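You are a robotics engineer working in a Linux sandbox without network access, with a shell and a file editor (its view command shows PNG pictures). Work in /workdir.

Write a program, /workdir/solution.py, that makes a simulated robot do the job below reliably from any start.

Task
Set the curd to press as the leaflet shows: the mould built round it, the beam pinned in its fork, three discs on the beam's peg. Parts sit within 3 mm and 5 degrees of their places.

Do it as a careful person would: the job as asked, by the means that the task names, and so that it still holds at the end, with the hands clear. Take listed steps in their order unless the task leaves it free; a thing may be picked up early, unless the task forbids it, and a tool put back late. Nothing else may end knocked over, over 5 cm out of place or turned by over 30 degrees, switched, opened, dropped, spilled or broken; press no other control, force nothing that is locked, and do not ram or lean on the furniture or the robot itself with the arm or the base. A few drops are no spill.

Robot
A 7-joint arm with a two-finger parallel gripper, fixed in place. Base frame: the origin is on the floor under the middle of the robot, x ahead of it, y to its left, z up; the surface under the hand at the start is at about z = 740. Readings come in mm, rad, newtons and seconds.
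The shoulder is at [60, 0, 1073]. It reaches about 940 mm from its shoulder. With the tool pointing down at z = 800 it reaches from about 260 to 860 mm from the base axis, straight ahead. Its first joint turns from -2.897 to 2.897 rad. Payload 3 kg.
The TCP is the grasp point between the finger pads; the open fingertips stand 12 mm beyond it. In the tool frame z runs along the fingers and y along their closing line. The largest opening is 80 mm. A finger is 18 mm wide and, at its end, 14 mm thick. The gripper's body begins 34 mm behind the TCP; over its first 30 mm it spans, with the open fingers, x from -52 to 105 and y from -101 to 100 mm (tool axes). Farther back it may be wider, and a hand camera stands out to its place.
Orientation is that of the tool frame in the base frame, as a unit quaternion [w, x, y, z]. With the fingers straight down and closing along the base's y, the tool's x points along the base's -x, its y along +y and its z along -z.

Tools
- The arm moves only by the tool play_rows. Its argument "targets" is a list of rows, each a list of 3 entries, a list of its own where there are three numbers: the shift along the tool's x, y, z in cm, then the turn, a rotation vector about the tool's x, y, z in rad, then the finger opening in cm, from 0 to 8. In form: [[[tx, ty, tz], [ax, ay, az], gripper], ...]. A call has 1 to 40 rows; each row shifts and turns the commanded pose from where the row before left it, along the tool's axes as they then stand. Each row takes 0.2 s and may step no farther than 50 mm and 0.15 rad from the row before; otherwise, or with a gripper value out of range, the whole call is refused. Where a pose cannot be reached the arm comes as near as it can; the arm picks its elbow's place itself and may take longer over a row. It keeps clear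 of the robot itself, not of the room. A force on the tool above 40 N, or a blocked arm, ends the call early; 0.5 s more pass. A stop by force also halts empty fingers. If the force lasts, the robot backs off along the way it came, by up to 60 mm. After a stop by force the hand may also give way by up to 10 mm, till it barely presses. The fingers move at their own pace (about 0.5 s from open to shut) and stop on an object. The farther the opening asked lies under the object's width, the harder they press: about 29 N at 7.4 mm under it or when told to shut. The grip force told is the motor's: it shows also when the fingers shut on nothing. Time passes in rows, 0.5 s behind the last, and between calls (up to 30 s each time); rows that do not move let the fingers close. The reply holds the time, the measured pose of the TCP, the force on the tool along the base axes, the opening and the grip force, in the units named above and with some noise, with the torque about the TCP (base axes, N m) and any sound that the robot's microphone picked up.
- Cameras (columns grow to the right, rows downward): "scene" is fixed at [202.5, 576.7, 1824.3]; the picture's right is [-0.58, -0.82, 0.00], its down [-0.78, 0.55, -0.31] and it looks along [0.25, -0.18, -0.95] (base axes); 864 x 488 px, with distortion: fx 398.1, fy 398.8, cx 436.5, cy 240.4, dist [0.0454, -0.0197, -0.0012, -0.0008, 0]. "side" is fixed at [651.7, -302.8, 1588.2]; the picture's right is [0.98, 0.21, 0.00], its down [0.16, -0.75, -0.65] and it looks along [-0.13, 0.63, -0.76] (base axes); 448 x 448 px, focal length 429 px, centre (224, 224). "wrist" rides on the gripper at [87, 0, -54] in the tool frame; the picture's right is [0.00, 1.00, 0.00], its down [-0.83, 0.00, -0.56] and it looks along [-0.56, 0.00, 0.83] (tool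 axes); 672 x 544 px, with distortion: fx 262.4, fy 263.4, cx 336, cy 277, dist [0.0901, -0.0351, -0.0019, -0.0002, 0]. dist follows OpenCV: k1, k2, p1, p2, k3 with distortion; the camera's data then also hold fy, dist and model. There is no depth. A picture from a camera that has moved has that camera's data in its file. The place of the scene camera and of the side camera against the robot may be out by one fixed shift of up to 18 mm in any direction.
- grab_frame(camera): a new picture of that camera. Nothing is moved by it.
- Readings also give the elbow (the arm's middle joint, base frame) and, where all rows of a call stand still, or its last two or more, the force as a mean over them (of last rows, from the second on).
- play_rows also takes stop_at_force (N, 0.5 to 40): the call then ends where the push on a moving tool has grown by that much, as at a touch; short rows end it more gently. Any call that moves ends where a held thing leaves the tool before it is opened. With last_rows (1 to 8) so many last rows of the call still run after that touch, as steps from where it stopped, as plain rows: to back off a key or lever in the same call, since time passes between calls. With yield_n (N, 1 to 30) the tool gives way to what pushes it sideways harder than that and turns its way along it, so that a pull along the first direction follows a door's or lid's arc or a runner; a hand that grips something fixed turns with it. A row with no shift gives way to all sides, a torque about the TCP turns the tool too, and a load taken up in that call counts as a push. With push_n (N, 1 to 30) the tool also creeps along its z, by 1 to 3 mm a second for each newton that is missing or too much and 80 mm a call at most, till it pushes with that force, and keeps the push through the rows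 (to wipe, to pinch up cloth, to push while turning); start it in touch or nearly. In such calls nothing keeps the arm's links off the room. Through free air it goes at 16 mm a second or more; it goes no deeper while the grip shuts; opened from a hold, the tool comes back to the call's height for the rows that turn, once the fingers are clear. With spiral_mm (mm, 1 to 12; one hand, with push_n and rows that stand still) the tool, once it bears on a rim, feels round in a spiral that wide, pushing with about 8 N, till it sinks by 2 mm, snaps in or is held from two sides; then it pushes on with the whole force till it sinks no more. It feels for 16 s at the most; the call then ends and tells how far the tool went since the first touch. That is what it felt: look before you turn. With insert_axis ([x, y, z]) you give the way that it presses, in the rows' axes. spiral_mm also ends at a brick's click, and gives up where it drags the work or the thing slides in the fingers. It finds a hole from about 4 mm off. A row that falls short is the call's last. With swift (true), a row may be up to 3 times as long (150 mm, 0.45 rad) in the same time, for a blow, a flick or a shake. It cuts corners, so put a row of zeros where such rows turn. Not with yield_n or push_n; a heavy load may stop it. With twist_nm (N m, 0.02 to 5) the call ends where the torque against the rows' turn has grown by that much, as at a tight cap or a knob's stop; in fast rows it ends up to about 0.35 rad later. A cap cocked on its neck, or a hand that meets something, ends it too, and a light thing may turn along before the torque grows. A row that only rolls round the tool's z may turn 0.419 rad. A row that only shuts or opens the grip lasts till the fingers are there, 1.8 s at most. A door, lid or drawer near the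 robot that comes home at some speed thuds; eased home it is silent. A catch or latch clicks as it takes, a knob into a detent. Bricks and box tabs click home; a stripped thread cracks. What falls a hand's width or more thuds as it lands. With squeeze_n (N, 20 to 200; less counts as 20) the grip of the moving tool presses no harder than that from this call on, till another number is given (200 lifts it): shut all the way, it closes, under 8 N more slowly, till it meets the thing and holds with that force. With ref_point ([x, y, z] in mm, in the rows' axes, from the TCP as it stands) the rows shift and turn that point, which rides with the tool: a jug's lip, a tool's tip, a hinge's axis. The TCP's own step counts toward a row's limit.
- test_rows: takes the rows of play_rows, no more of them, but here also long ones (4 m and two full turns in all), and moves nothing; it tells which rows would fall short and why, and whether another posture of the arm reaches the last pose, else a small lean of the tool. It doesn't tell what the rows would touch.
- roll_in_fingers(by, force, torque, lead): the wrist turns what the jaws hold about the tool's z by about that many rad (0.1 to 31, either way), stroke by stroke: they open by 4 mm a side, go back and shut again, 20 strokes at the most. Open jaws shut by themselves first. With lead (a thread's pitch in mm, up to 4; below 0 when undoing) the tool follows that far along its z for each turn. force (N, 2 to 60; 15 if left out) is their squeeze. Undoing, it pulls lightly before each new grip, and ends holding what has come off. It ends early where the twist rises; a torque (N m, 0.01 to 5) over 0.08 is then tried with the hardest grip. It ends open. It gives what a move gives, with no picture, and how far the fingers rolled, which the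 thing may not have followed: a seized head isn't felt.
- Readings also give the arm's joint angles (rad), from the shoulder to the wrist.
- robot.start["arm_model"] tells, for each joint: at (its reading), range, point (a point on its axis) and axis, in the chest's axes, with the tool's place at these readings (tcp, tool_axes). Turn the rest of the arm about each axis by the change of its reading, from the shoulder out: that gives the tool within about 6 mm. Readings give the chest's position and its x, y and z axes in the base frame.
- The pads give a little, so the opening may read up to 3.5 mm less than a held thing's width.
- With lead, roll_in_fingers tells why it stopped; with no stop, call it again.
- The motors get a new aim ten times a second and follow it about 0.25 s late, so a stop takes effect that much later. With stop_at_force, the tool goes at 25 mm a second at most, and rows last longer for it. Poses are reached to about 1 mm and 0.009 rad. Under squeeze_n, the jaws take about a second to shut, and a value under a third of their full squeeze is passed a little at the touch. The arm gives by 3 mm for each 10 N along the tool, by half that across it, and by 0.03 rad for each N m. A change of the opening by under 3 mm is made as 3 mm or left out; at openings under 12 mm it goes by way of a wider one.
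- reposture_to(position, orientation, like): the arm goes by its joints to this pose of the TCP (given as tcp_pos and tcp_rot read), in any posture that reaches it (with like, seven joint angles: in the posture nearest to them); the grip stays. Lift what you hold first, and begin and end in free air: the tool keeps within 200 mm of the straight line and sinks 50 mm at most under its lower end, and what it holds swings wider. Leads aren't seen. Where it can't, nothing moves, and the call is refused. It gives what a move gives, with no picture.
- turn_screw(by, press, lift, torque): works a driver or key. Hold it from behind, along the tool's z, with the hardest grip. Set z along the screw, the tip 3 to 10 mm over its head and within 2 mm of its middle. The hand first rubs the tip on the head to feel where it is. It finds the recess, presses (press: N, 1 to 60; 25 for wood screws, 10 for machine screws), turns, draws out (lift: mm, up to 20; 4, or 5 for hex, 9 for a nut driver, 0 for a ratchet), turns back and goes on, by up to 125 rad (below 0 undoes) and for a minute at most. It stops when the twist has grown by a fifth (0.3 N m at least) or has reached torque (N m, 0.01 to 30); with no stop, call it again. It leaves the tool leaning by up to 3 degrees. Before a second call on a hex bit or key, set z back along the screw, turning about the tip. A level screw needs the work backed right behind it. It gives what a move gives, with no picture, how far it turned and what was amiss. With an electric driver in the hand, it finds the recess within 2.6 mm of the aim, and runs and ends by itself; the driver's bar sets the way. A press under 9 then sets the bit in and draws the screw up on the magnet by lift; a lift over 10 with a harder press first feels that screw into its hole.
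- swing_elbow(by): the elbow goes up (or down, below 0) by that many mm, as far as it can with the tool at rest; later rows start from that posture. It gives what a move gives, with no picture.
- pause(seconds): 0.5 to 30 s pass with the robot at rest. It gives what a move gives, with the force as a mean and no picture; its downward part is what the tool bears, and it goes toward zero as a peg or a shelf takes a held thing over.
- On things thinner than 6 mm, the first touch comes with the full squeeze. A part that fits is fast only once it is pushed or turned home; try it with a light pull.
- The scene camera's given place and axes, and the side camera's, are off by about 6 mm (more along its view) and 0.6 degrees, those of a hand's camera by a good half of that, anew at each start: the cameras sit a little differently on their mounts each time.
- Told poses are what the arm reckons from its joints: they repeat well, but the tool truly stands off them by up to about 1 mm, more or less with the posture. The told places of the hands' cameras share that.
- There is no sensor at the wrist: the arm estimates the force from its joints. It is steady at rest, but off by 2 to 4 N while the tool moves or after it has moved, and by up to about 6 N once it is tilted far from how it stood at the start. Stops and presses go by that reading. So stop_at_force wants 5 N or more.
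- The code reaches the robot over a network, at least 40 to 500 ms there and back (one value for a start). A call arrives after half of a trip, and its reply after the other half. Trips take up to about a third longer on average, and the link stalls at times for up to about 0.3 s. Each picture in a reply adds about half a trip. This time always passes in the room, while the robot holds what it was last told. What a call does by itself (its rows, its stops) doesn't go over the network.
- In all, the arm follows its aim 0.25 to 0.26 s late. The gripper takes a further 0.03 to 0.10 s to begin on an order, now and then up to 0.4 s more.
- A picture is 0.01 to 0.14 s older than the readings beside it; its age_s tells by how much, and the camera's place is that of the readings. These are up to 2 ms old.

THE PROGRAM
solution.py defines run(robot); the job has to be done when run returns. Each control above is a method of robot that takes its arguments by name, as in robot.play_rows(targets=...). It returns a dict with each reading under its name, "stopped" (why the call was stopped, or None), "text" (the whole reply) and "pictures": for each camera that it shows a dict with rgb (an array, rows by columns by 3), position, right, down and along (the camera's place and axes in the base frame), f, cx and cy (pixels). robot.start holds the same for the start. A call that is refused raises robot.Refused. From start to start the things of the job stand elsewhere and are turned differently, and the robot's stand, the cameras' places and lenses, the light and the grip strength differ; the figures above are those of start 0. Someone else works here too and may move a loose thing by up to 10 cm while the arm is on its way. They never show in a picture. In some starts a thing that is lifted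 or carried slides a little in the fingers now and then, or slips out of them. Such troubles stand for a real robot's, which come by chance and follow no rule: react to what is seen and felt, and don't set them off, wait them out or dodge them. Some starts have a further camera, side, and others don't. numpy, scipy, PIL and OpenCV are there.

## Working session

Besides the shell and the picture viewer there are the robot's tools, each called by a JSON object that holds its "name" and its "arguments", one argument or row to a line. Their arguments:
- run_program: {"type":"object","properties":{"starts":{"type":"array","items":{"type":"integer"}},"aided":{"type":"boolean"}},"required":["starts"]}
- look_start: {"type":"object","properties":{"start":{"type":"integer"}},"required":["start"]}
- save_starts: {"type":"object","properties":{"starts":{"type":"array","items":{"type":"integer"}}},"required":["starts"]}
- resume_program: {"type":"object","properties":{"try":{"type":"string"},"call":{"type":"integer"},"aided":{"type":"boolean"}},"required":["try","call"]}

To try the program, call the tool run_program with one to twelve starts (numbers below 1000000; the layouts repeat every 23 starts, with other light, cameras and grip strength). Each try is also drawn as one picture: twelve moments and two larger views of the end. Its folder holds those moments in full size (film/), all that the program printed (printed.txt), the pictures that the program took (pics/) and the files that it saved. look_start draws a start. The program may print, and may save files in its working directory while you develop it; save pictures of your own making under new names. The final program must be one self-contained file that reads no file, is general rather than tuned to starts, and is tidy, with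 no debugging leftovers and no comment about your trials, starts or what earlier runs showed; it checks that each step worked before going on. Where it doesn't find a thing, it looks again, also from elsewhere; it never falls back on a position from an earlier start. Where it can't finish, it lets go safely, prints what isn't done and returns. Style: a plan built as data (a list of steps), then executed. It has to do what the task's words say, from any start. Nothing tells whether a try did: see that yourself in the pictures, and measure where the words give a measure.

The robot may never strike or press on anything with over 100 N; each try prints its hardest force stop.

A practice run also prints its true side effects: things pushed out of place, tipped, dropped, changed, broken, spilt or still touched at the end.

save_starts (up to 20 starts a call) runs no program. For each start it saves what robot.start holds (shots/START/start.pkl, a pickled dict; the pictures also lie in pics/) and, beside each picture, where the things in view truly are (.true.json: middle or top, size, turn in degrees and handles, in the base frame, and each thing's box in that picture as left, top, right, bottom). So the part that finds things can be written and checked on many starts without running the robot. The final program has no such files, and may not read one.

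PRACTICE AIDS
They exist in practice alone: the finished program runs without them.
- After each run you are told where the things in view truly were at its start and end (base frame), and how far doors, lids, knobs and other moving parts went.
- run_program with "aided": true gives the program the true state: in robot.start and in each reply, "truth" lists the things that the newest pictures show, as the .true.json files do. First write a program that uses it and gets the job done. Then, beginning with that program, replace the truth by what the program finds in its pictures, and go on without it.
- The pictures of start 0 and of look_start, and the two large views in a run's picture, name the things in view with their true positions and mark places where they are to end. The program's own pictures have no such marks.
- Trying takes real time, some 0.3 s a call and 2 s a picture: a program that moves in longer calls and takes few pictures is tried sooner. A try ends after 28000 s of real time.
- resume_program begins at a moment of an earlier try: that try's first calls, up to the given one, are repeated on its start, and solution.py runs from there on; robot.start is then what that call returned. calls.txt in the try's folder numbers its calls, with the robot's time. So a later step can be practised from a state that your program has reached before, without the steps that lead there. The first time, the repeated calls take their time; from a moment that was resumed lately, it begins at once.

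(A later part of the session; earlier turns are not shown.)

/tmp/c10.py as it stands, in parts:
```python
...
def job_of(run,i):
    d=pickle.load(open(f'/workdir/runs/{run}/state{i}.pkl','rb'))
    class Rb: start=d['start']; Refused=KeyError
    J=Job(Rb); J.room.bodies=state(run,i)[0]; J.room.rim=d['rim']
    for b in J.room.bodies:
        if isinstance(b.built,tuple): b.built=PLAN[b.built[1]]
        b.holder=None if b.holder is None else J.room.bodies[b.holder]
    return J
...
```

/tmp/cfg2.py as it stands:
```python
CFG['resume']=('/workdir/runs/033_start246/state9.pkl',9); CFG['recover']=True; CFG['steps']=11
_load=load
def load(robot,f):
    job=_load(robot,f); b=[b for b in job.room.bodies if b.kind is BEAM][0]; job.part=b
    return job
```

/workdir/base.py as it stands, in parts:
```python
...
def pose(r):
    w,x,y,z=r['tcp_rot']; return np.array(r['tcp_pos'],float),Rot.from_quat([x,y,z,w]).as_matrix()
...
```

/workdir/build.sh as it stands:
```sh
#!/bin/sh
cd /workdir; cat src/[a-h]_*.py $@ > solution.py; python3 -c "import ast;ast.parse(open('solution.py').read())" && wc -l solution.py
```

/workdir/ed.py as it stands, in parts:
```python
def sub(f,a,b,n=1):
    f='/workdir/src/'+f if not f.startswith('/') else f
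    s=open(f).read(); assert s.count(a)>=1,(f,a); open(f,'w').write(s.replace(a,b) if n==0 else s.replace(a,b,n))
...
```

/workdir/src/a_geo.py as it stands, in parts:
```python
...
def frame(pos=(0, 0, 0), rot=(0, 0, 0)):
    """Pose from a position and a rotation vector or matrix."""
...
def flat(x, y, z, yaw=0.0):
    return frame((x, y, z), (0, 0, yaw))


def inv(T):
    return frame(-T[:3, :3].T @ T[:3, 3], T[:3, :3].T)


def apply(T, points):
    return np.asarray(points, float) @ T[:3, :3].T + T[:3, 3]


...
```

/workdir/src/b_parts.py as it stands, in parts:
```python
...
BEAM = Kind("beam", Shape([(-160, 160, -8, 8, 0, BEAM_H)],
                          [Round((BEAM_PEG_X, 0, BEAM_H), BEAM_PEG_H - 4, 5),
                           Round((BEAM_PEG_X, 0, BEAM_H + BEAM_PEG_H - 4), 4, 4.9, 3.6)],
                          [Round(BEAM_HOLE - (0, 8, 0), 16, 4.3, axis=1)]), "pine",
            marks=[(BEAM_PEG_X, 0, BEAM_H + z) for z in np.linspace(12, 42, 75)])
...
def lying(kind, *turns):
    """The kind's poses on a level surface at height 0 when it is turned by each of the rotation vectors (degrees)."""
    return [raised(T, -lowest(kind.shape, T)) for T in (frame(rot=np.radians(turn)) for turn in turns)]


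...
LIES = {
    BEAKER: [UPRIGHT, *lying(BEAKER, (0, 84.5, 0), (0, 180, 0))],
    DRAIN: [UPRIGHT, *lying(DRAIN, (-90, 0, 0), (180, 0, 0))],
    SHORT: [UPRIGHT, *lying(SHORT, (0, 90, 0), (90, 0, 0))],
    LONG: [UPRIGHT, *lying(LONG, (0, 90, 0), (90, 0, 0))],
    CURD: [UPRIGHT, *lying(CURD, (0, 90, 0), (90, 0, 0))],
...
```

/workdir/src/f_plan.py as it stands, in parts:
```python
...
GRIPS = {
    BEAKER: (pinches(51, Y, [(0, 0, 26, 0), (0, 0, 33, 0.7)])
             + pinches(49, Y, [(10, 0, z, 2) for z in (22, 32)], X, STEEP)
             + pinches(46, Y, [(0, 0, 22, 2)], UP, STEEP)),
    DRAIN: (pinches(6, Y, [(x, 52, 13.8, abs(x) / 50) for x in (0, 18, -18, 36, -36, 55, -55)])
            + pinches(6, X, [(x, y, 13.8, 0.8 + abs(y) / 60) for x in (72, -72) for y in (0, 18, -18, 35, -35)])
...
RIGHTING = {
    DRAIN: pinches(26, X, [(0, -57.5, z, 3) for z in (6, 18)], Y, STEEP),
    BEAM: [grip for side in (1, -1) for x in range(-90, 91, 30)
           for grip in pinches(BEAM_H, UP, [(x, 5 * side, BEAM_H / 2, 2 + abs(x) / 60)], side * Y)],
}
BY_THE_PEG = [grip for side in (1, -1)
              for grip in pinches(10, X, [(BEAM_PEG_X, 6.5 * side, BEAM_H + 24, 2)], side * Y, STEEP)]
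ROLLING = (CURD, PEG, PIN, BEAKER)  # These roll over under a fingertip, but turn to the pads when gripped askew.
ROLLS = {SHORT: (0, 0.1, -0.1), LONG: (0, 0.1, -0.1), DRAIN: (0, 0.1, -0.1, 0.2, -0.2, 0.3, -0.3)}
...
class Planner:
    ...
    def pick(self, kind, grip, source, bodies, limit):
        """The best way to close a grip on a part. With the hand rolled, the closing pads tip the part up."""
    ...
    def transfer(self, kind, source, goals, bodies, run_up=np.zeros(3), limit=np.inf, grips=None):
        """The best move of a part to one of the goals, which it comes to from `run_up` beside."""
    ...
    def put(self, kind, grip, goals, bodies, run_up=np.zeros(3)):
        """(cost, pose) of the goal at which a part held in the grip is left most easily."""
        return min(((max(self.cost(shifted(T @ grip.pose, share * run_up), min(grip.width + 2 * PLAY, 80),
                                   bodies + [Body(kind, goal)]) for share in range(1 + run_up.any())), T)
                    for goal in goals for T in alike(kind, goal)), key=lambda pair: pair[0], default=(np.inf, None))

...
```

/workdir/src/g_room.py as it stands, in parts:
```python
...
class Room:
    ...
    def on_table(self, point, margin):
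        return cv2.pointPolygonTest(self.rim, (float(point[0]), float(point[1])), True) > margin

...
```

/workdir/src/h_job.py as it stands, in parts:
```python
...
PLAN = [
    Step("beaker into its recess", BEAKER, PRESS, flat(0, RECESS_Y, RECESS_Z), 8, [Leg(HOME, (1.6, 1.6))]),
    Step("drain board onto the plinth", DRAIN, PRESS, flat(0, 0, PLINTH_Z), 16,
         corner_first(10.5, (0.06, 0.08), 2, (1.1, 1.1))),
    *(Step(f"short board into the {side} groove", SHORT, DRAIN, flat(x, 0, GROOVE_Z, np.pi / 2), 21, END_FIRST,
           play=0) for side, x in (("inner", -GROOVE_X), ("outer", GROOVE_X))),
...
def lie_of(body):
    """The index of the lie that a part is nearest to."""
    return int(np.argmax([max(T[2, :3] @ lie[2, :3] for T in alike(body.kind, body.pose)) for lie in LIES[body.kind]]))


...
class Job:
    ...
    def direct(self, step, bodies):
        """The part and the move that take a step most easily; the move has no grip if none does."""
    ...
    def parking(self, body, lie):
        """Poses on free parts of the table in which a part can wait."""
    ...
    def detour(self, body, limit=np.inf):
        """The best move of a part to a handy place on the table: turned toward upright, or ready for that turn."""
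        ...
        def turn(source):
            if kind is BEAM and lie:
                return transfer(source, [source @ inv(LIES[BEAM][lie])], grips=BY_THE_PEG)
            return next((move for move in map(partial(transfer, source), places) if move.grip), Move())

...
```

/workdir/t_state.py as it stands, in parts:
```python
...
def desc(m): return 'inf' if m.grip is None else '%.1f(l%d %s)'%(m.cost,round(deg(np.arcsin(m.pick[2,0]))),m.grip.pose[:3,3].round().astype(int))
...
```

{"name": "resume_program", "arguments": {
  "try": "033_start246",
  "call": 585,
  "aided": true
}}

```text
start 246: the program ran to its end; ended at 2590 s after 240 calls; force stops 0; side effects: none; picture: runs/034_start246/film.png
truly, at the start (base frame, mm): whey beaker middle [547.0, 224.0, 762.0], turned 50.0 degrees; drain board middle [399.0, 743.0, 752.0], turned -89.0 degrees; short mould board middle [243.0, 591.0, 779.0], turned 44.0 degrees; short mould board middle [216.0, 618.0, 779.0], turned 44.0 degrees; curd bundle middle [641.0, 510.0, 762.0], turned -95.0 degrees; long mould board middle [190.0, 646.0, 776.0], turned 44.0 degrees; long mould board middle [163.0, 673.0, 776.0], turned 44.0 degrees; pressing board middle [809.0, 318.0, 755.0], turned -56.0 degrees; pressing peg middle [574.0, 333.0, 751.0], turned -138.0 degrees; press beam middle [352.0, 371.0, 774.0], turned -42.0 degrees; hinge pin middle [749.0, 182.0, 762.0], turned -55.0 degrees; iron disc middle [687.0, 318.0, 746.0], turned -21.0 degrees; iron disc middle [708.0, 66.0, 746.0], turned -136.0 degrees; iron disc middle [601.0, 83.0, 746.0], turned -66.0 degrees
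truly, at the end (base frame, mm): whey beaker middle [433.0, 398.0, 768.0], turned -7.0 degrees; drain board middle [490.0, 456.0, 808.0], turned -45.0 degrees; short mould board middle [533.0, 429.0, 836.0], turned 45.0 degrees; short mould board middle [463.0, 499.0, 835.0], turned -135.0 degrees; curd bundle middle [498.0, 465.0, 831.0], turned -45.0 degrees; long mould board middle [521.0, 487.0, 839.0], turned 135.0 degrees; long mould board middle [475.0, 441.0, 839.0], turned 135.0 degrees; pressing board middle [498.0, 462.0, 868.0], turned -45.0 degrees; pressing peg middle [498.0, 462.0, 891.0], turned 154.0 degrees; press beam middle [322.0, 338.0, 748.0], turned -43.0 degrees; hinge pin middle [749.0, 182.0, 762.0], turned -55.0 degrees; iron disc middle [687.0, 318.0, 746.0], turned -21.0 degrees; iron disc middle [708.0, 66.0, 746.0], turned -136.0 degrees; iron disc middle [601.0, 83.0, 746.0], turned -66.0 degrees; board rack middle [203.0, 632.0, 750.0], turned 44.0 degrees; leaflet middle [831.0, 601.0, 873.0], turned -51.0 degrees
STOPPED 9 there is no way to grip the beam ['9:there is no way to grip the beam', '9:there is no way to grip the beam', '9:there is no way to grip the beam', '9:there is no way to grip the beam', '9:there is no way to grip the beam', '9:there is no way to grip the beam', '9:there is no way to grip the beam', '9:there is no way to grip the beam', '9:there is no way to grip the beam', '9:there is no way to grip the beam']
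```

```bash
cd /workdir && grep -v "^   #" runs/034_start246/log.txt | cut -c1-200 | head -60; cat /tmp/q.py
```

```text
 >recover
 >find beam  
    TRUTH whey beaker [433.0, 398.0, 768.0] -7.0 0
    TRUTH drain board [490.0, 456.0, 808.0] -45.0 0
    TRUTH short mould board [533.0, 429.0, 836.0] 45.0 0
    TRUTH short mould board [463.0, 499.0, 835.0] -135.0 0
    TRUTH curd bundle [498.0, 465.0, 831.0] -45.0 0
    TRUTH long mould board [521.0, 487.0, 839.0] 135.0 0
    TRUTH long mould board [475.0, 441.0, 839.0] 135.0 0
    TRUTH pressing board [498.0, 462.0, 868.0] -45.0 0
    TRUTH pressing peg [498.0, 462.0, 891.0] 154.0 0
    TRUTH press beam [322.0, 338.0, 748.0] -43.0 90
    TRUTH hinge pin [749.0, 182.0, 762.0] -55.0 90
    TRUTH iron disc [687.0, 318.0, 746.0] -21.0 0
    TRUTH iron disc [708.0, 66.0, 746.0] -136.0 0
    TRUTH iron disc [601.0, 83.0, 746.0] -66.0 0
    TRUTH board rack [203.0, 632.0, 750.0] 44.0 0
    TRUTH pin rest [730.0, 205.0, 752.0] -55.0 0
 >fallen beam 
 <fallen 0.84 [345.0 363.3 747.8 yaw -42.7 tilt 89.6]
 <find True [345.0 363.3 747.8 yaw -42.7 tilt 89.6]
 >inspect  pressing peg
    TRUTH leaflet [831.0, 601.0, 873.0] -51.0 0
 >follow_lever 
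 <follow_lever []
 <inspect built True
STEP 9 beam into the fork after call 589
 direct none
 >detour beam 
 <detour beam none None
 >slide beam
 >slide beam  
 <slide False
 TROUBLE there is no way to grip the beam
 >recover
 >find beam  
 >fallen beam 
 <fallen 0.78 [345.2 363.2 748.1 yaw -42.7 tilt 89.7]
 <find True [345.2 363.2 748.1 yaw -42.7 tilt 89.7]
 >inspect  pressing peg
 >follow_lever 
 <follow_lever []
 <inspect built True
 direct none
 >detour beam 
 <detour beam none None
 >slide beam
 >slide beam  
 <slide False
 TROUBLE there is no way to grip the beam
 >recover
 >find beam  
 >fallen beam 
 <fallen 0.81 [345.0 363.3 748.3 yaw -42.8 tilt 89.6]
 <find True [345.0 363.3 748.3 yaw -42.8 tilt 89.6]
 >inspect  pressing peg
 >follow_lever 
 <follow_lever []
 <inspect built True
 direct none
import sys; sys.path.insert(0,'/tmp')
from c10 import *
for run in sys.argv[1:]:
  J=job_of(run,9); R=J.room; P=J.planner
  b=[x for x in R.bodies if x.kind is BEAM][0]; p0=b.pose
  for lie in (1,2):
    b.pose=p0@LIES[BEAM][lie]; t=time.time(); o=[]
    for k in range(4):
        m=J.direct(PLAN[9],R.bodies)[1]
        if m.grip and (m.cost<6 or k): o.append('direct '+desc(m)); break
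        m=J.detour(b); o.append('detour '+desc(m))
        if not m.grip: break
        b.pose=m.goal; o.append('lie %d at %s'%(lie_of(b),b.pose[:2,3].round()))
    print(run,lie,o,'%.0fs'%(time.time()-t),flush=True)
```

View /workdir/runs/034_start246/film.png

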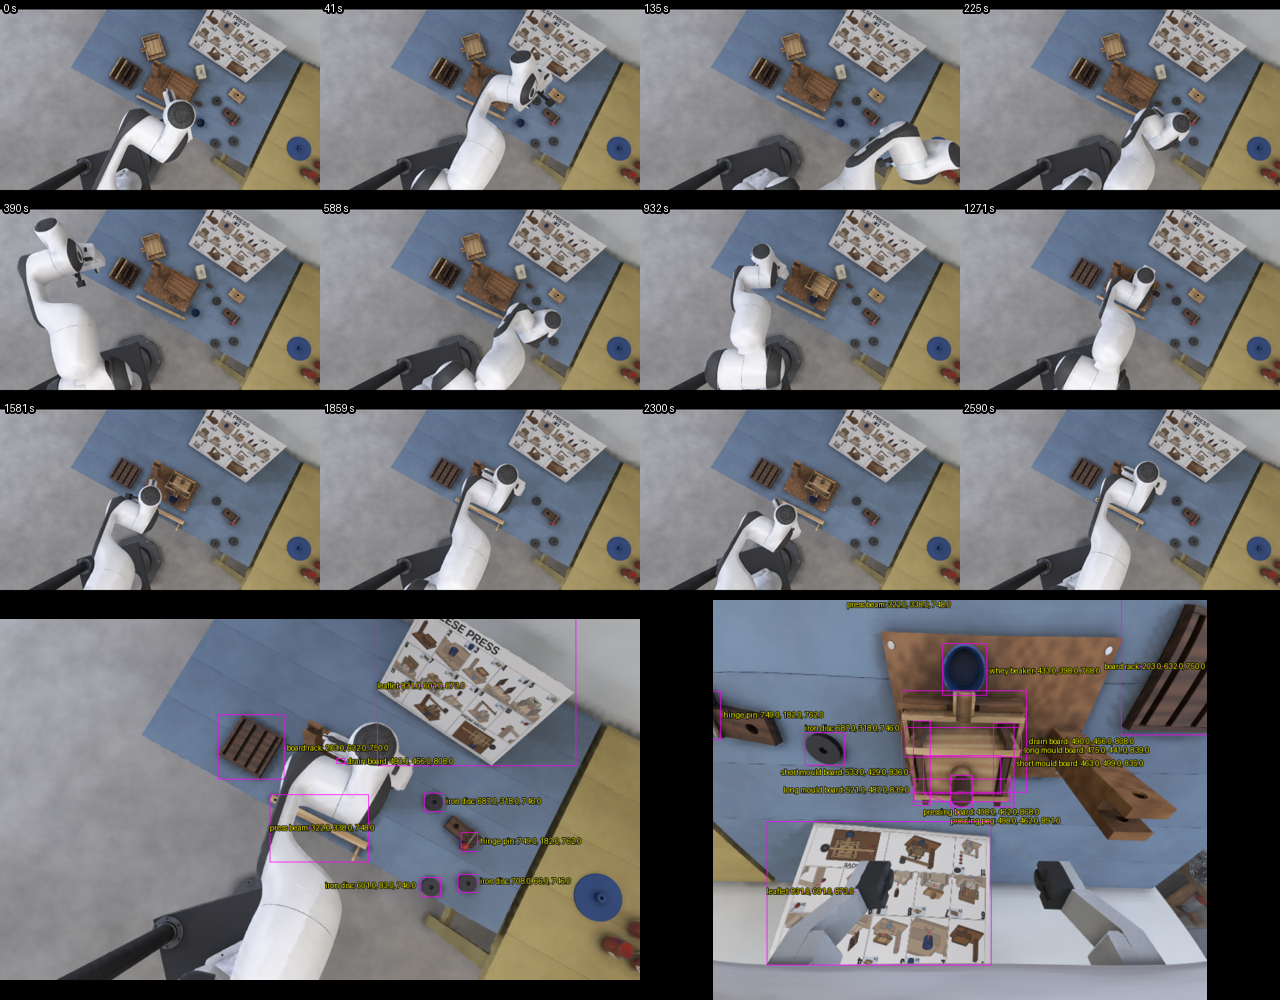

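```bash
cd /workdir && cat /tmp/c10.py; cat > /tmp/r1.py <<'E'
import sys; sys.path.insert(0,'/tmp')
from c10 import *
J=job_of('034_start246',14); R=J.room; P=J.planner
b=[x for x in R.bodies if x.kind is BEAM][0]
print(b.pose.round(2), lie_of(b)); print(R.rim)
lie=lie_of(b)
t=time.time()
others=R.others(b)
goal=b.pose@inv(LIES[BEAM][lie])
print('goal',goal.round(1), [R.on_table(c,0) for c in apply(goal,b.shape.bounds)])
for g in BY_THE_PEG:
    tool=b.pose@g.pose
    if tool[2,2]>-0.3: continue
    m=P.pick(BEAM,g,b.pose,others,np.inf)
    c,_=P.put(BEAM,g,[goal],others)
    print('pick z',tool[:3,2].round(2),'x',tool[:3,0].round(2),round(m.cost,1),'put z',(goal@g.pose)[:3,2].round(2),round(c,1))
pk=J.parking(b,LIES[BEAM][lie]); print(len(pk))
n=0
for T in pk:
    m=P.transfer(BEAM,T,[T@inv(LIES[BEAM][lie])],others,grips=BY_THE_PEG)
    if m.grip:
        m2=P.transfer(BEAM,b.pose,[T],others,grips=GRIPS[BEAM]+RIGHTING[BEAM])
        print(T[:2,3].round(), np.degrees(np.arctan2(T[1,0],T[0,0])).round(), round(m.cost,1), round(m2.cost,1))
for g in RIGHTING[BEAM]:
    m=P.pick(BEAM,g,b.pose,others,np.inf)
    if m.grip: n+=1
print('picks',n,time.time()-t)
E
./build.sh dbg.py traces.py >/dev/null; ./py /tmp/r1.py
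```

```text
from t_plan import *
def job_of(run,i):
    d=pickle.load(open(f'/workdir/runs/{run}/state{i}.pkl','rb'))
    class Rb: start=d['start']; Refused=KeyError
    J=Job(Rb); J.room.bodies=state(run,i)[0]; J.room.rim=d['rim']
    for b in J.room.bodies:
        if isinstance(b.built,tuple): b.built=PLAN[b.built[1]]
        b.holder=None if b.holder is None else J.room.bodies[b.holder]
    return J
def why(P,tool,opening,bodies):
    o=[]
    for nm,(shape,T) in zip(('palm','f1','f2'),hand_bodies(tool,opening)):
        g=sorted((gap(shape,T,*b,30),b.kind.name) for b in bodies)[0]; o.append('%s %.0f %s'%(nm,*g))
    a=P.linkage.posture(tool); ab=P.linkage.posture(raised(tool,110))
    o.append('may %s'%P.linkage.may_reach(tool))
    if a is not None: o.append('strain %.2f link %.0f'%(P.linkage.strain(a),P.link_room(a,bodies)))
    o.append('above '+('None' if ab is None else '%.2f'%P.linkage.strain(ab)))
    return '; '.join(o)
if __name__=='__main__':
    J=job_of('026_start56',-1); R=J.room; P=J.planner
    c=[b for b in R.bodies if b.kind is CURD][0]
    for b in R.bodies: print(b.kind.name,(inv(R.bodies[0].pose)@b.pose)[:3,3].round(),deg(yaw_of(inv(R.bodies[0].pose)@b.pose)).round())
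    print(inv(R.bodies[0].pose)[:3]@np.r_[P.linkage.shoulder,1])
    for x in (0,20,-20):
      for g in pinches(50,Y,[(x,0,23,0)],leans=rad(np.array([0,16,-16,25,-25,35,-35,45,-45,55,-55]))):
        t=c.pose@g.pose
        if t[:2,2]@unit(c.pose[:2,3])>=-0.01: print(x,'cam out' if t[:2,0]@c.pose[:2,3]>0 else 'cam in','%.0f'%deg(np.arccos(-t[2,2])),why(P,t,60,R.bodies))
[[  0.73  -0.01  -0.68 345.15]
 [ -0.68  -0.01  -0.73 363.32]
 [  0.     1.    -0.01 748.08]
 [  0.     0.     0.     1.  ]] 1
[[1124.7606   425.03024]
 [ 832.2606   830.0303 ]
 [ 599.7606  1072.5303 ]
 [ 197.26062 1072.5303 ]
 [-100.23939  760.0303 ]
 [-100.23939  757.5303 ]
 [ 147.26062  510.03024]
 [ 744.7606   -87.46975]
 [ 754.7606   -79.96975]
 [1124.7606   287.53024]]
goal [[  0.7   0.7  -0.  345.2]
 [ -0.7   0.7  -0.  363.4]
 [  0.    0.    1.  740.1]
 [  0.    0.    0.    1. ]] [True, True]
pick z [-0.6  -0.65 -0.47] x [ 0.32  0.34 -0.88] inf put z [-0.32 -0.34  0.88] inf
pick z [-0.56 -0.6  -0.57] x [ 0.39  0.42 -0.82] inf put z [-0.39 -0.42  0.82] inf
pick z [-0.51 -0.55 -0.67] x [ 0.45  0.49 -0.75] inf put z [-0.45 -0.49  0.75] inf
pick z [-0.45 -0.48 -0.75] x [ 0.51  0.55 -0.66] inf put z [-0.51 -0.55  0.66] inf
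pick z [-0.38 -0.41 -0.83] x [ 0.56  0.61 -0.56] inf put z [-0.56 -0.61  0.56] inf
pick z [-0.31 -0.34 -0.89] x [ 0.6   0.65 -0.46] inf put z [-0.6  -0.65  0.46] inf
pick z [-0.23 -0.25 -0.94] x [ 0.64  0.69 -0.35] 4.5 put z [-0.64 -0.69  0.35] inf
pick z [-0.16 -0.17 -0.97] x [ 0.66  0.71 -0.23] 4.1 put z [-0.66 -0.71  0.23] inf
pick z [-0.07 -0.08 -0.99] x [ 0.68  0.73 -0.11] 4.0 put z [-0.68 -0.73  0.11] inf
pick z [ 0.01  0.01 -1.  ] x [0.68 0.73 0.01] 4.5 put z [-0.68 -0.73 -0.01] inf
pick z [ 0.09  0.1  -0.99] x [0.67 0.73 0.13] 6.0 put z [-0.67 -0.73 -0.13] inf
pick z [ 0.17  0.19 -0.97] x [0.66 0.71 0.25] inf put z [-0.66 -0.71 -0.25] inf
pick z [ 0.25  0.27 -0.93] x [0.63 0.68 0.37] inf put z [-0.63 -0.68 -0.37] inf
pick z [ 0.33  0.35 -0.88] x [0.6  0.64 0.48] inf put z [-0.6  -0.64 -0.48] inf
pick z [ 0.4   0.43 -0.81] x [0.55 0.6  0.58] inf put z [-0.55 -0.6  -0.58] inf
pick z [ 0.46  0.5  -0.73] x [0.5  0.54 0.68] inf put z [-0.5  -0.54 -0.68] inf
pick z [ 0.52  0.56 -0.65] x [0.44 0.47 0.76] inf put z [-0.44 -0.47 -0.76] inf
pick z [ 0.57  0.61 -0.55] x [0.37 0.4  0.84] inf put z [-0.37 -0.4  -0.84] inf
pick z [ 0.61  0.66 -0.44] x [0.3  0.32 0.9 ] inf put z [-0.3  -0.32 -0.9 ] inf
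pick z [ 0.61  0.66 -0.44] x [-0.3  -0.32 -0.9 ] inf put z [-0.3  -0.32 -0.9 ] 0.0
pick z [ 0.57  0.61 -0.55] x [-0.37 -0.4  -0.84] inf put z [-0.37 -0.4  -0.84] 0.3
pick z [ 0.52  0.56 -0.65] x [-0.44 -0.47 -0.76] inf put z [-0.44 -0.47 -0.76] inf
pick z [ 0.46  0.5  -0.73] x [-0.5  -0.54 -0.68] inf put z [-0.5  -0.54 -0.68] inf
pick z [ 0.4   0.43 -0.81] x [-0.55 -0.6  -0.58] inf put z [-0.55 -0.6  -0.58] inf
pick z [ 0.33  0.35 -0.88] x [-0.6  -0.64 -0.48] inf put z [-0.6  -0.64 -0.48] inf
pick z [ 0.25  0.27 -0.93] x [-0.63 -0.68 -0.37] inf put z [-0.63 -0.68 -0.37] inf
pick z [ 0.17  0.19 -0.97] x [-0.66 -0.71 -0.25] 4.9 put z [-0.66 -0.71 -0.25] inf
pick z [ 0.09  0.1  -0.99] x [-0.67 -0.73 -0.13] 3.9 put z [-0.67 -0.73 -0.13] inf
pick z [ 0.01  0.01 -1.  ] x [-0.68 -0.73 -0.01] 3.8 put z [-0.68 -0.73 -0.01] inf
pick z [-0.07 -0.08 -0.99] x [-0.68 -0.73  0.11] 3.5 put z [-0.68 -0.73  0.11] inf
pick z [-0.16 -0.17 -0.97] x [-0.66 -0.71  0.23] 3.6 put z [-0.66 -0.71  0.23] inf
pick z [-0.23 -0.25 -0.94] x [-0.64 -0.69  0.35] 3.7 put z [-0.64 -0.69  0.35] inf
pick z [-0.31 -0.34 -0.89] x [-0.6  -0.65  0.46] 3.9 put z [-0.6  -0.65  0.46] inf
pick z [-0.38 -0.41 -0.83] x [-0.56 -0.61  0.56] 4.1 put z [-0.56 -0.61  0.56] inf
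pick z [-0.45 -0.48 -0.75] x [-0.51 -0.55  0.66] 4.7 put z [-0.51 -0.55  0.66] inf
pick z [-0.51 -0.55 -0.67] x [-0.45 -0.49  0.75] inf put z [-0.45 -0.49  0.75] inf
pick z [-0.56 -0.6  -0.57] x [-0.39 -0.42  0.82] inf put z [-0.39 -0.42  0.82] inf
pick z [-0.6  -0.65 -0.47] x [-0.32 -0.34  0.88] inf put z [-0.32 -0.34  0.88] inf
147
picks 49 8.355229139328003
```

```bash
cd /workdir && cp -r src /tmp/src034 && cat > /tmp/e.py <<'E'
from ed import *
sub('f_plan.py', '''ROLLING = (''', '''TEETERING = dict(zip((1, 2), lying(BEAM, (19, 0, 0), (-19, 0, 0))))  # Let go like this, the beam settles upright.
ROLLING = (''')
sub('h_job.py', '''[source @ inv(LIES[BEAM][lie])], grips''', '''[source @ inv(LIES[BEAM][lie]) @ TEETERING[lie]], grips''')
E
PYTHONPATH=. python3 /tmp/e.py && ./build.sh dbg.py traces.py && cat > /tmp/r2.py <<'E'
import sys; sys.path.insert(0,'/tmp')
from c10 import *
for run,i,pose in (('034_start246',14,None),('033_start243',9,flat(292.2,276.3,747.9,np.radians(-46))@frame(rot=np.pi/2*X))):
    J=job_of(run,i); R=J.room; P=J.planner
    b=[x for x in R.bodies if x.kind is BEAM][0]
    if pose is not None: b.pose=pose
    t=time.time(); o=[]
    for k in range(4):
        m=J.direct(PLAN[9],R.bodies)[1]
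        if m.grip and (m.cost<6 or k): o.append('direct '+desc(m)); break
        m=J.detour(b); o.append('detour '+desc(m))
        if not m.grip: break
        b.pose=m.goal
        if m.grip in BY_THE_PEG: b.pose=m.goal@inv(TEETERING[1 if m.goal[2,1]>0 else 2])
        o.append('lie %d at %s'%(lie_of(b),b.pose[:2,3].round()))
    print(run,o,'%.0fs'%(time.time()-t),flush=True)
E
./py /tmp/r2.py; sed -i 's/b.pose=m.goal; o.append/b.pose=m.goal@inv(TEETERING[lie]) if m.grip in BY_THE_PEG else m.goal; o.append/' /tmp/q.py; timeout 500 ./py /tmp/q.py 033_start242 033_start244 033_start245 033_start247 033_start248 033_start249 033_start250 033_start251
```

```text
2352 solution.py
034_start246 ['detour 2.7(l0 r0 [-30   7  11])', 'lie 1 at [665. 141.]', 'detour 6.9(l49 r0 [140   9  46])', 'lie 0 at [665. 141.]', 'direct 0.2(l8 r0 [-85   0  17])'] 5s
033_start243 ['detour 2.7(l16 r0 [ 0  9 11])', 'lie 1 at [718. 181.]', 'detour 6.9(l0 r0 [140   6  46])', 'lie 0 at [718. 181.]', 'direct 0.1(l-8 r0 [-85   0  17])'] 5s
033_start242 1 ['detour 2.1(l0 r0 [ 0  7 11])', 'lie 1 at [754. 220.]', 'detour 3.7(l-7 r0 [140   7  46])', 'lie 0 at [754. 220.]', 'direct 0.5(l-16 r0 [-70   0  18])'] 7s
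033_start242 2 ['detour inf'] 8s
033_start244 1 ['detour 3.0(l8 r0 [-30   8  11])', 'lie 1 at [665.  -0.]', 'detour 4.8(l35 r0 [140   9  46])', 'lie 0 at [665.  -0.]', 'direct 0.1(l0 r0 [-85   0  16])'] 4s
033_start244 2 ['detour 3.8(l16 r0 [60 -9 11])', 'lie 2 at [620. 135.]', 'detour 5.9(l28 r0 [140  -9  46])', 'lie 0 at [620. 135.]', 'direct 0.6(l0 r0 [-40   0  16])'] 4s
033_start245 1 ['detour 2.9(l25 r0 [-30  10  11])', 'lie 1 at [ 533. -226.]', 'detour 3.5(l0 r0 [140   6  46])', 'lie 0 at [ 533. -226.]', 'direct 0.0(l0 r0 [-85   0  16])'] 4s
033_start245 2 ['detour 3.9(l25 r0 [-90 -10  11])', 'lie 2 at [ 473. -219.]', 'detour 5.0(l-14 r0 [140  -7  46])', 'lie 0 at [ 473. -219.]', 'direct 0.0(l0 r0 [-85   0  16])'] 5s
033_start247 1 ['detour 2.7(l0 r0 [-30   7  11])', 'lie 1 at [ 535. -229.]', 'detour 3.5(l0 r0 [140   6  46])', 'lie 0 at [ 535. -229.]', 'direct 0.0(l0 r0 [-85   0  16])'] 4s
033_start247 2 ['detour 3.4(l0 r0 [-30  -7  11])', 'lie 2 at [ 505. -123.]', 'detour 4.5(l35 r0 [140  -9  46])', 'lie 0 at [ 505. -123.]', 'direct 0.3(l0 r0 [-85   0  16])'] 6s
033_start248 1 ['detour 7.4(l35 r0 [90 10 11])', 'lie 1 at [823.  69.]', 'detour 7.3(l42 r0 [140   9  46])', 'lie 0 at [823.  69.]', 'direct 1.1(l-16 r0 [-25   0  18])'] 5s
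033_start248 2 ['detour inf'] 4s
033_start249 1 ['detour 3.4(l8 r0 [-60   8  11])', 'lie 1 at [ 603. -347.]', 'detour 4.1(l-21 r0 [140   8  46])', 'lie 0 at [ 603. -347.]', 'direct 0.1(l0 r0 [-85   0  16])'] 4s
033_start249 2 ['detour 5.2(l25 r0 [ 90 -10  11])', 'lie 2 at [ 617. -125.]', 'detour 6.9(l28 r0 [140  -9  46])', 'lie 0 at [ 617. -125.]', 'direct 0.4(l0 r0 [-100    0   16])'] 4s
033_start250 1 ['detour 2.1(l0 r0 [ 0  7 11])', 'lie 1 at [611.  42.]', 'detour 5.1(l35 r0 [140   9  46])', 'lie 0 at [611.  42.]', 'direct 0.1(l0 r0 [-85   0  16])'] 10s
033_start250 2 ['detour 2.2(l0 r0 [ 0 -7 11])', 'lie 2 at [479. 175.]', 'detour 5.8(l49 r0 [140  -9  46])', 'lie 0 at [479. 175.]', 'direct 0.2(l0 r0 [-85   0  16])'] 7s
033_start251 1 ['detour 2.6(l0 r0 [-30   7  11])', 'lie 1 at [532. 320.]', 'detour 3.9(l0 r0 [140   6  46])', 'lie 0 at [532. 320.]', 'direct 0.1(l0 r0 [-85   0  16])'] 4s
033_start251 2 ['detour inf'] 5s
```

```bash
cd /workdir && ./build.sh dbg.py traces.py /tmp/cfg2.py
```

```text
2357 solution.py
```

{"name": "resume_program", "arguments": {
  "try": "033_start246",
  "call": 585,
  "aided": true
}}

```text
start 246: the program ran to its end; ended at 1934 s after 140 calls; force stops 0; side effects: none; picture: runs/035_start246/film.png
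truly, at the start (base frame, mm): whey beaker middle [547.0, 224.0, 762.0], turned 50.0 degrees; drain board middle [399.0, 743.0, 752.0], turned -89.0 degrees; short mould board middle [243.0, 591.0, 779.0], turned 44.0 degrees; short mould board middle [216.0, 618.0, 779.0], turned 44.0 degrees; curd bundle middle [641.0, 510.0, 762.0], turned -95.0 degrees; long mould board middle [190.0, 646.0, 776.0], turned 44.0 degrees; long mould board middle [163.0, 673.0, 776.0], turned 44.0 degrees; pressing board middle [809.0, 318.0, 755.0], turned -56.0 degrees; pressing peg middle [574.0, 333.0, 751.0], turned -138.0 degrees; press beam middle [352.0, 371.0, 774.0], turned -42.0 degrees; hinge pin middle [749.0, 182.0, 762.0], turned -55.0 degrees; iron disc middle [687.0, 318.0, 746.0], turned -21.0 degrees; iron disc middle [708.0, 66.0, 746.0], turned -136.0 degrees; iron disc middle [601.0, 83.0, 746.0], turned -66.0 degrees
truly, at the end (base frame, mm): whey beaker middle [433.0, 398.0, 768.0], turned -7.0 degrees; drain board middle [490.0, 456.0, 808.0], turned -45.0 degrees; short mould board middle [533.0, 429.0, 836.0], turned 45.0 degrees; short mould board middle [463.0, 499.0, 835.0], turned -135.0 degrees; long mould board middle [521.0, 487.0, 839.0], turned 135.0 degrees; long mould board middle [475.0, 441.0, 839.0], turned 135.0 degrees; pressing board middle [498.0, 462.0, 868.0], turned -45.0 degrees; pressing peg middle [498.0, 462.0, 891.0], turned 154.0 degrees; press beam middle [488.0, 474.0, 948.0], turned -45.0 degrees; hinge pin middle [381.0, 571.0, 924.0], turned -45.0 degrees; iron disc middle [687.0, 318.0, 746.0], turned -21.0 degrees; iron disc middle [708.0, 66.0, 746.0], turned -136.0 degrees; iron disc middle [601.0, 83.0, 746.0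], turned -66.0 degrees; board rack middle [203.0, 632.0, 750.0], turned 44.0 degrees
DONE ['9:slid 5/3']
```

```bash
cd /workdir && grep -v "^   #" runs/035_start246/log.txt | cut -c1-200 | sed -n 18,110p
```

```text
 >fallen beam 
 <fallen 0.84 [345.0 363.4 747.7 yaw -42.7 tilt 89.7]
 <find True [345.0 363.4 747.7 yaw -42.7 tilt 89.7]
 >inspect  pressing peg
    TRUTH leaflet [831.0, 601.0, 873.0] -51.0 0
 >follow_lever 
 <follow_lever []
 <inspect built True
STEP 9 beam into the fork after call 590
 direct none
 >detour beam 
 <detour beam cost 2.8 grip [-30.    7.   10.9] lean -0 open 31.8 [664.8 141.2 748.0 yaw 0.0 tilt 90.0]
 >take beam 
 >measure beam 
 <measure [345.0 363.3 747.8 yaw -42.7 tilt 89.7] ev 0.91
 >measure beam 
 <measure [344.8 363.3 747.9 yaw -42.7 tilt 89.7] ev 0.92
 >set_down   
    TRUTH press beam [321.0, 338.0, 843.0] -43.0 90
 check_hand True 1.11 still 1.11 change (-0.0 -0.1 0.1 | -0.0 -0.1 -0.1) skew@tool (0.0 0.0 0.0 | 0.0 0.0 0.0)
    TRUTH press beam [665.0, 107.0, 845.0] 0.0 90
 check_hand True 1.11 still 1.11 change (0.0 0.0 0.0 | -0.0 -0.0 -0.0) skew@tool (0.0 0.0 0.0 | 0.0 0.0 0.0)
    TRUTH press beam [665.0, 107.0, 764.0] 0.0 90
 check_hand True 1.13 still 1.13 change (0.0 -0.0 -0.0 | 0.0 0.0 0.0) skew@tool (0.0 0.0 0.0 | 0.0 0.0 0.0)
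  feel False part [345.3 -109.8 8.2 yaw 45.1 tilt 89.8]
  feel False part [345.3 -109.8 8.1 yaw 45.1 tilt 89.8]
 >let_go
 direct none
 >detour beam 
 <detour beam cost 6.8 grip [140.     8.54  45.8 ] lean 49 open 20.0 [665.0 140.9 742.6 yaw -0.1 tilt 19.2]
 >take beam 
    TRUTH press beam [665.0, 107.0, 748.0] 0.0 90
    TRUTH clamp disc [1057.0, -74.0, 749.0] -45.0 0
    TRUTH relish pot [1039.0, -205.0, 774.0] -35.0 0
 >measure beam 
 <measure [664.6 141.4 748.0 yaw -0.0 tilt 89.7] ev 0.94
 >measure beam 
 <measure [664.8 141.4 748.0 yaw -0.0 tilt 89.7] ev 0.72
  feel False part [344.8 -110.8 4.6 yaw 44.8 tilt 19.0]
 >let_go
 >find beam  
    TRUTH press beam [663.0, 126.0, 774.0] 4.0 0
 >fallen beam 
 <fallen 0.87 [663.2 125.6 740.4 yaw 4.2 tilt 0.0]
 <find True [663.2 125.6 740.4 yaw 4.2 tilt 0.0]
 direct cost 0.5 grip [-100.      0.     18.15] lean 16 open 26.0
 >take beam 
 >measure beam 
 <measure [662.9 125.4 740.5 yaw 4.2 tilt 0.0] ev 0.93
 >measure beam 
 <measure [663.2 125.5 740.5 yaw 4.2 tilt 0.0] ev 0.99
 >set_down   
    TRUTH press beam [664.0, 126.0, 869.0] 4.0 0
 check_hand True 0.98 still 0.98 change (0.3 0.0 0.3 | 0.0 -0.1 -0.1) skew@tool (0.0 0.0 0.0 | 0.0 0.0 0.0)
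    TRUTH press beam [488.0, 473.0, 1002.0] -45.0 3
 check_hand True 1.10 still 1.10 change (-0.6 0.0 5.2 | 0.0 2.8 -0.0) skew@tool (0.0 0.0 0.0 | 0.0 0.0 0.0)
    TRUTH press beam [488.0, 473.0, 987.0] -45.0 1
 check_hand True 1.04 still 1.04 change (0.0 0.0 0.0 | 0.0 0.0 -0.0) skew@tool (-0.2 -0.4 -0.3 | 0.0 -0.1 -0.0)
  feel False part [-15.6 0.1 199.4 yaw -0.0 tilt 0.1]
  feel True part [-15.7 0.1 193.0 yaw -0.0 tilt 0.1]
  feel True part [-15.0 -0.2 174.2 yaw -0.1 tilt 0.3]
 >let_go
 >inspect  beam
    TRUTH press beam [488.0, 473.0, 948.0] -45.0 0
    TRUTH curd bundle [498.0, 465.0, 831.0] -45.0 0
 >follow_lever 
 <follow_lever []
  judge beam False True ev 0.92 miss (0.1 -0.7 -0.5 | 0.4 -0.3 -0.1) views 3
 <inspect built True
STEP 10 hinge pin through fork and beam after call 677
 direct cost 0.2 grip [  0.  -12.8   4.5] lean 0 open 28.8
 >take hinge pin 
 >measure hinge pin 
 <measure [738.3 173.7 762.0 yaw -55.3 tilt 0.0] ev 0.92
 >measure hinge pin 
 <measure [738.3 173.7 762.0 yaw -55.5 tilt 0.0] ev 0.80
 >set_down   
    TRUTH hinge pin [749.0, 181.0, 842.0] -55.0 90
 check_hand True 1.11 still 1.11 change (0.0 0.0 0.1 | -0.0 0.0 -0.0) skew@tool (0.0 0.0 0.0 | 0.0 0.0 0.0)
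    TRUTH hinge pin [342.0, 533.0, 976.0] -45.0 90
 check_hand True 1.07 still 1.07 change (0.0 0.0 0.1 | 0.0 0.0 -0.0) skew@tool (0.0 0.0 0.0 | 0.0 0.0 0.0)
    TRUTH hinge pin [342.0, 532.0, 924.0] -45.0 90
 check_hand True 1.13 still 1.13 change (-0.0 0.0 -0.0 | -0.0 -0.0 -0.0) skew@tool (0.3 -0.5 -1.0 | 0.1 0.0 0.0)
  feel True part [-160.2 -42.7 184.1 yaw -0.2 tilt 0.0]
  feel True part [-160.1 -19.8 183.7 yaw 0.1 tilt 0.1]
 >let_go
 >inspect  hinge pin
    TRUTH hinge pin [381.0, 571.0, 924.0] -45.0 92
 >follow_lever 
 <follow_lever [-14.7 -0.2 172.1 yaw -0.1 tilt 0.2]
  judge hinge pin False True ev 0.87 miss (-0.3 -0.6 -0.6 | 0.2 -0.2 0.4) views 3
 <inspect built True
DONE None ['9:slid 5/3']
```

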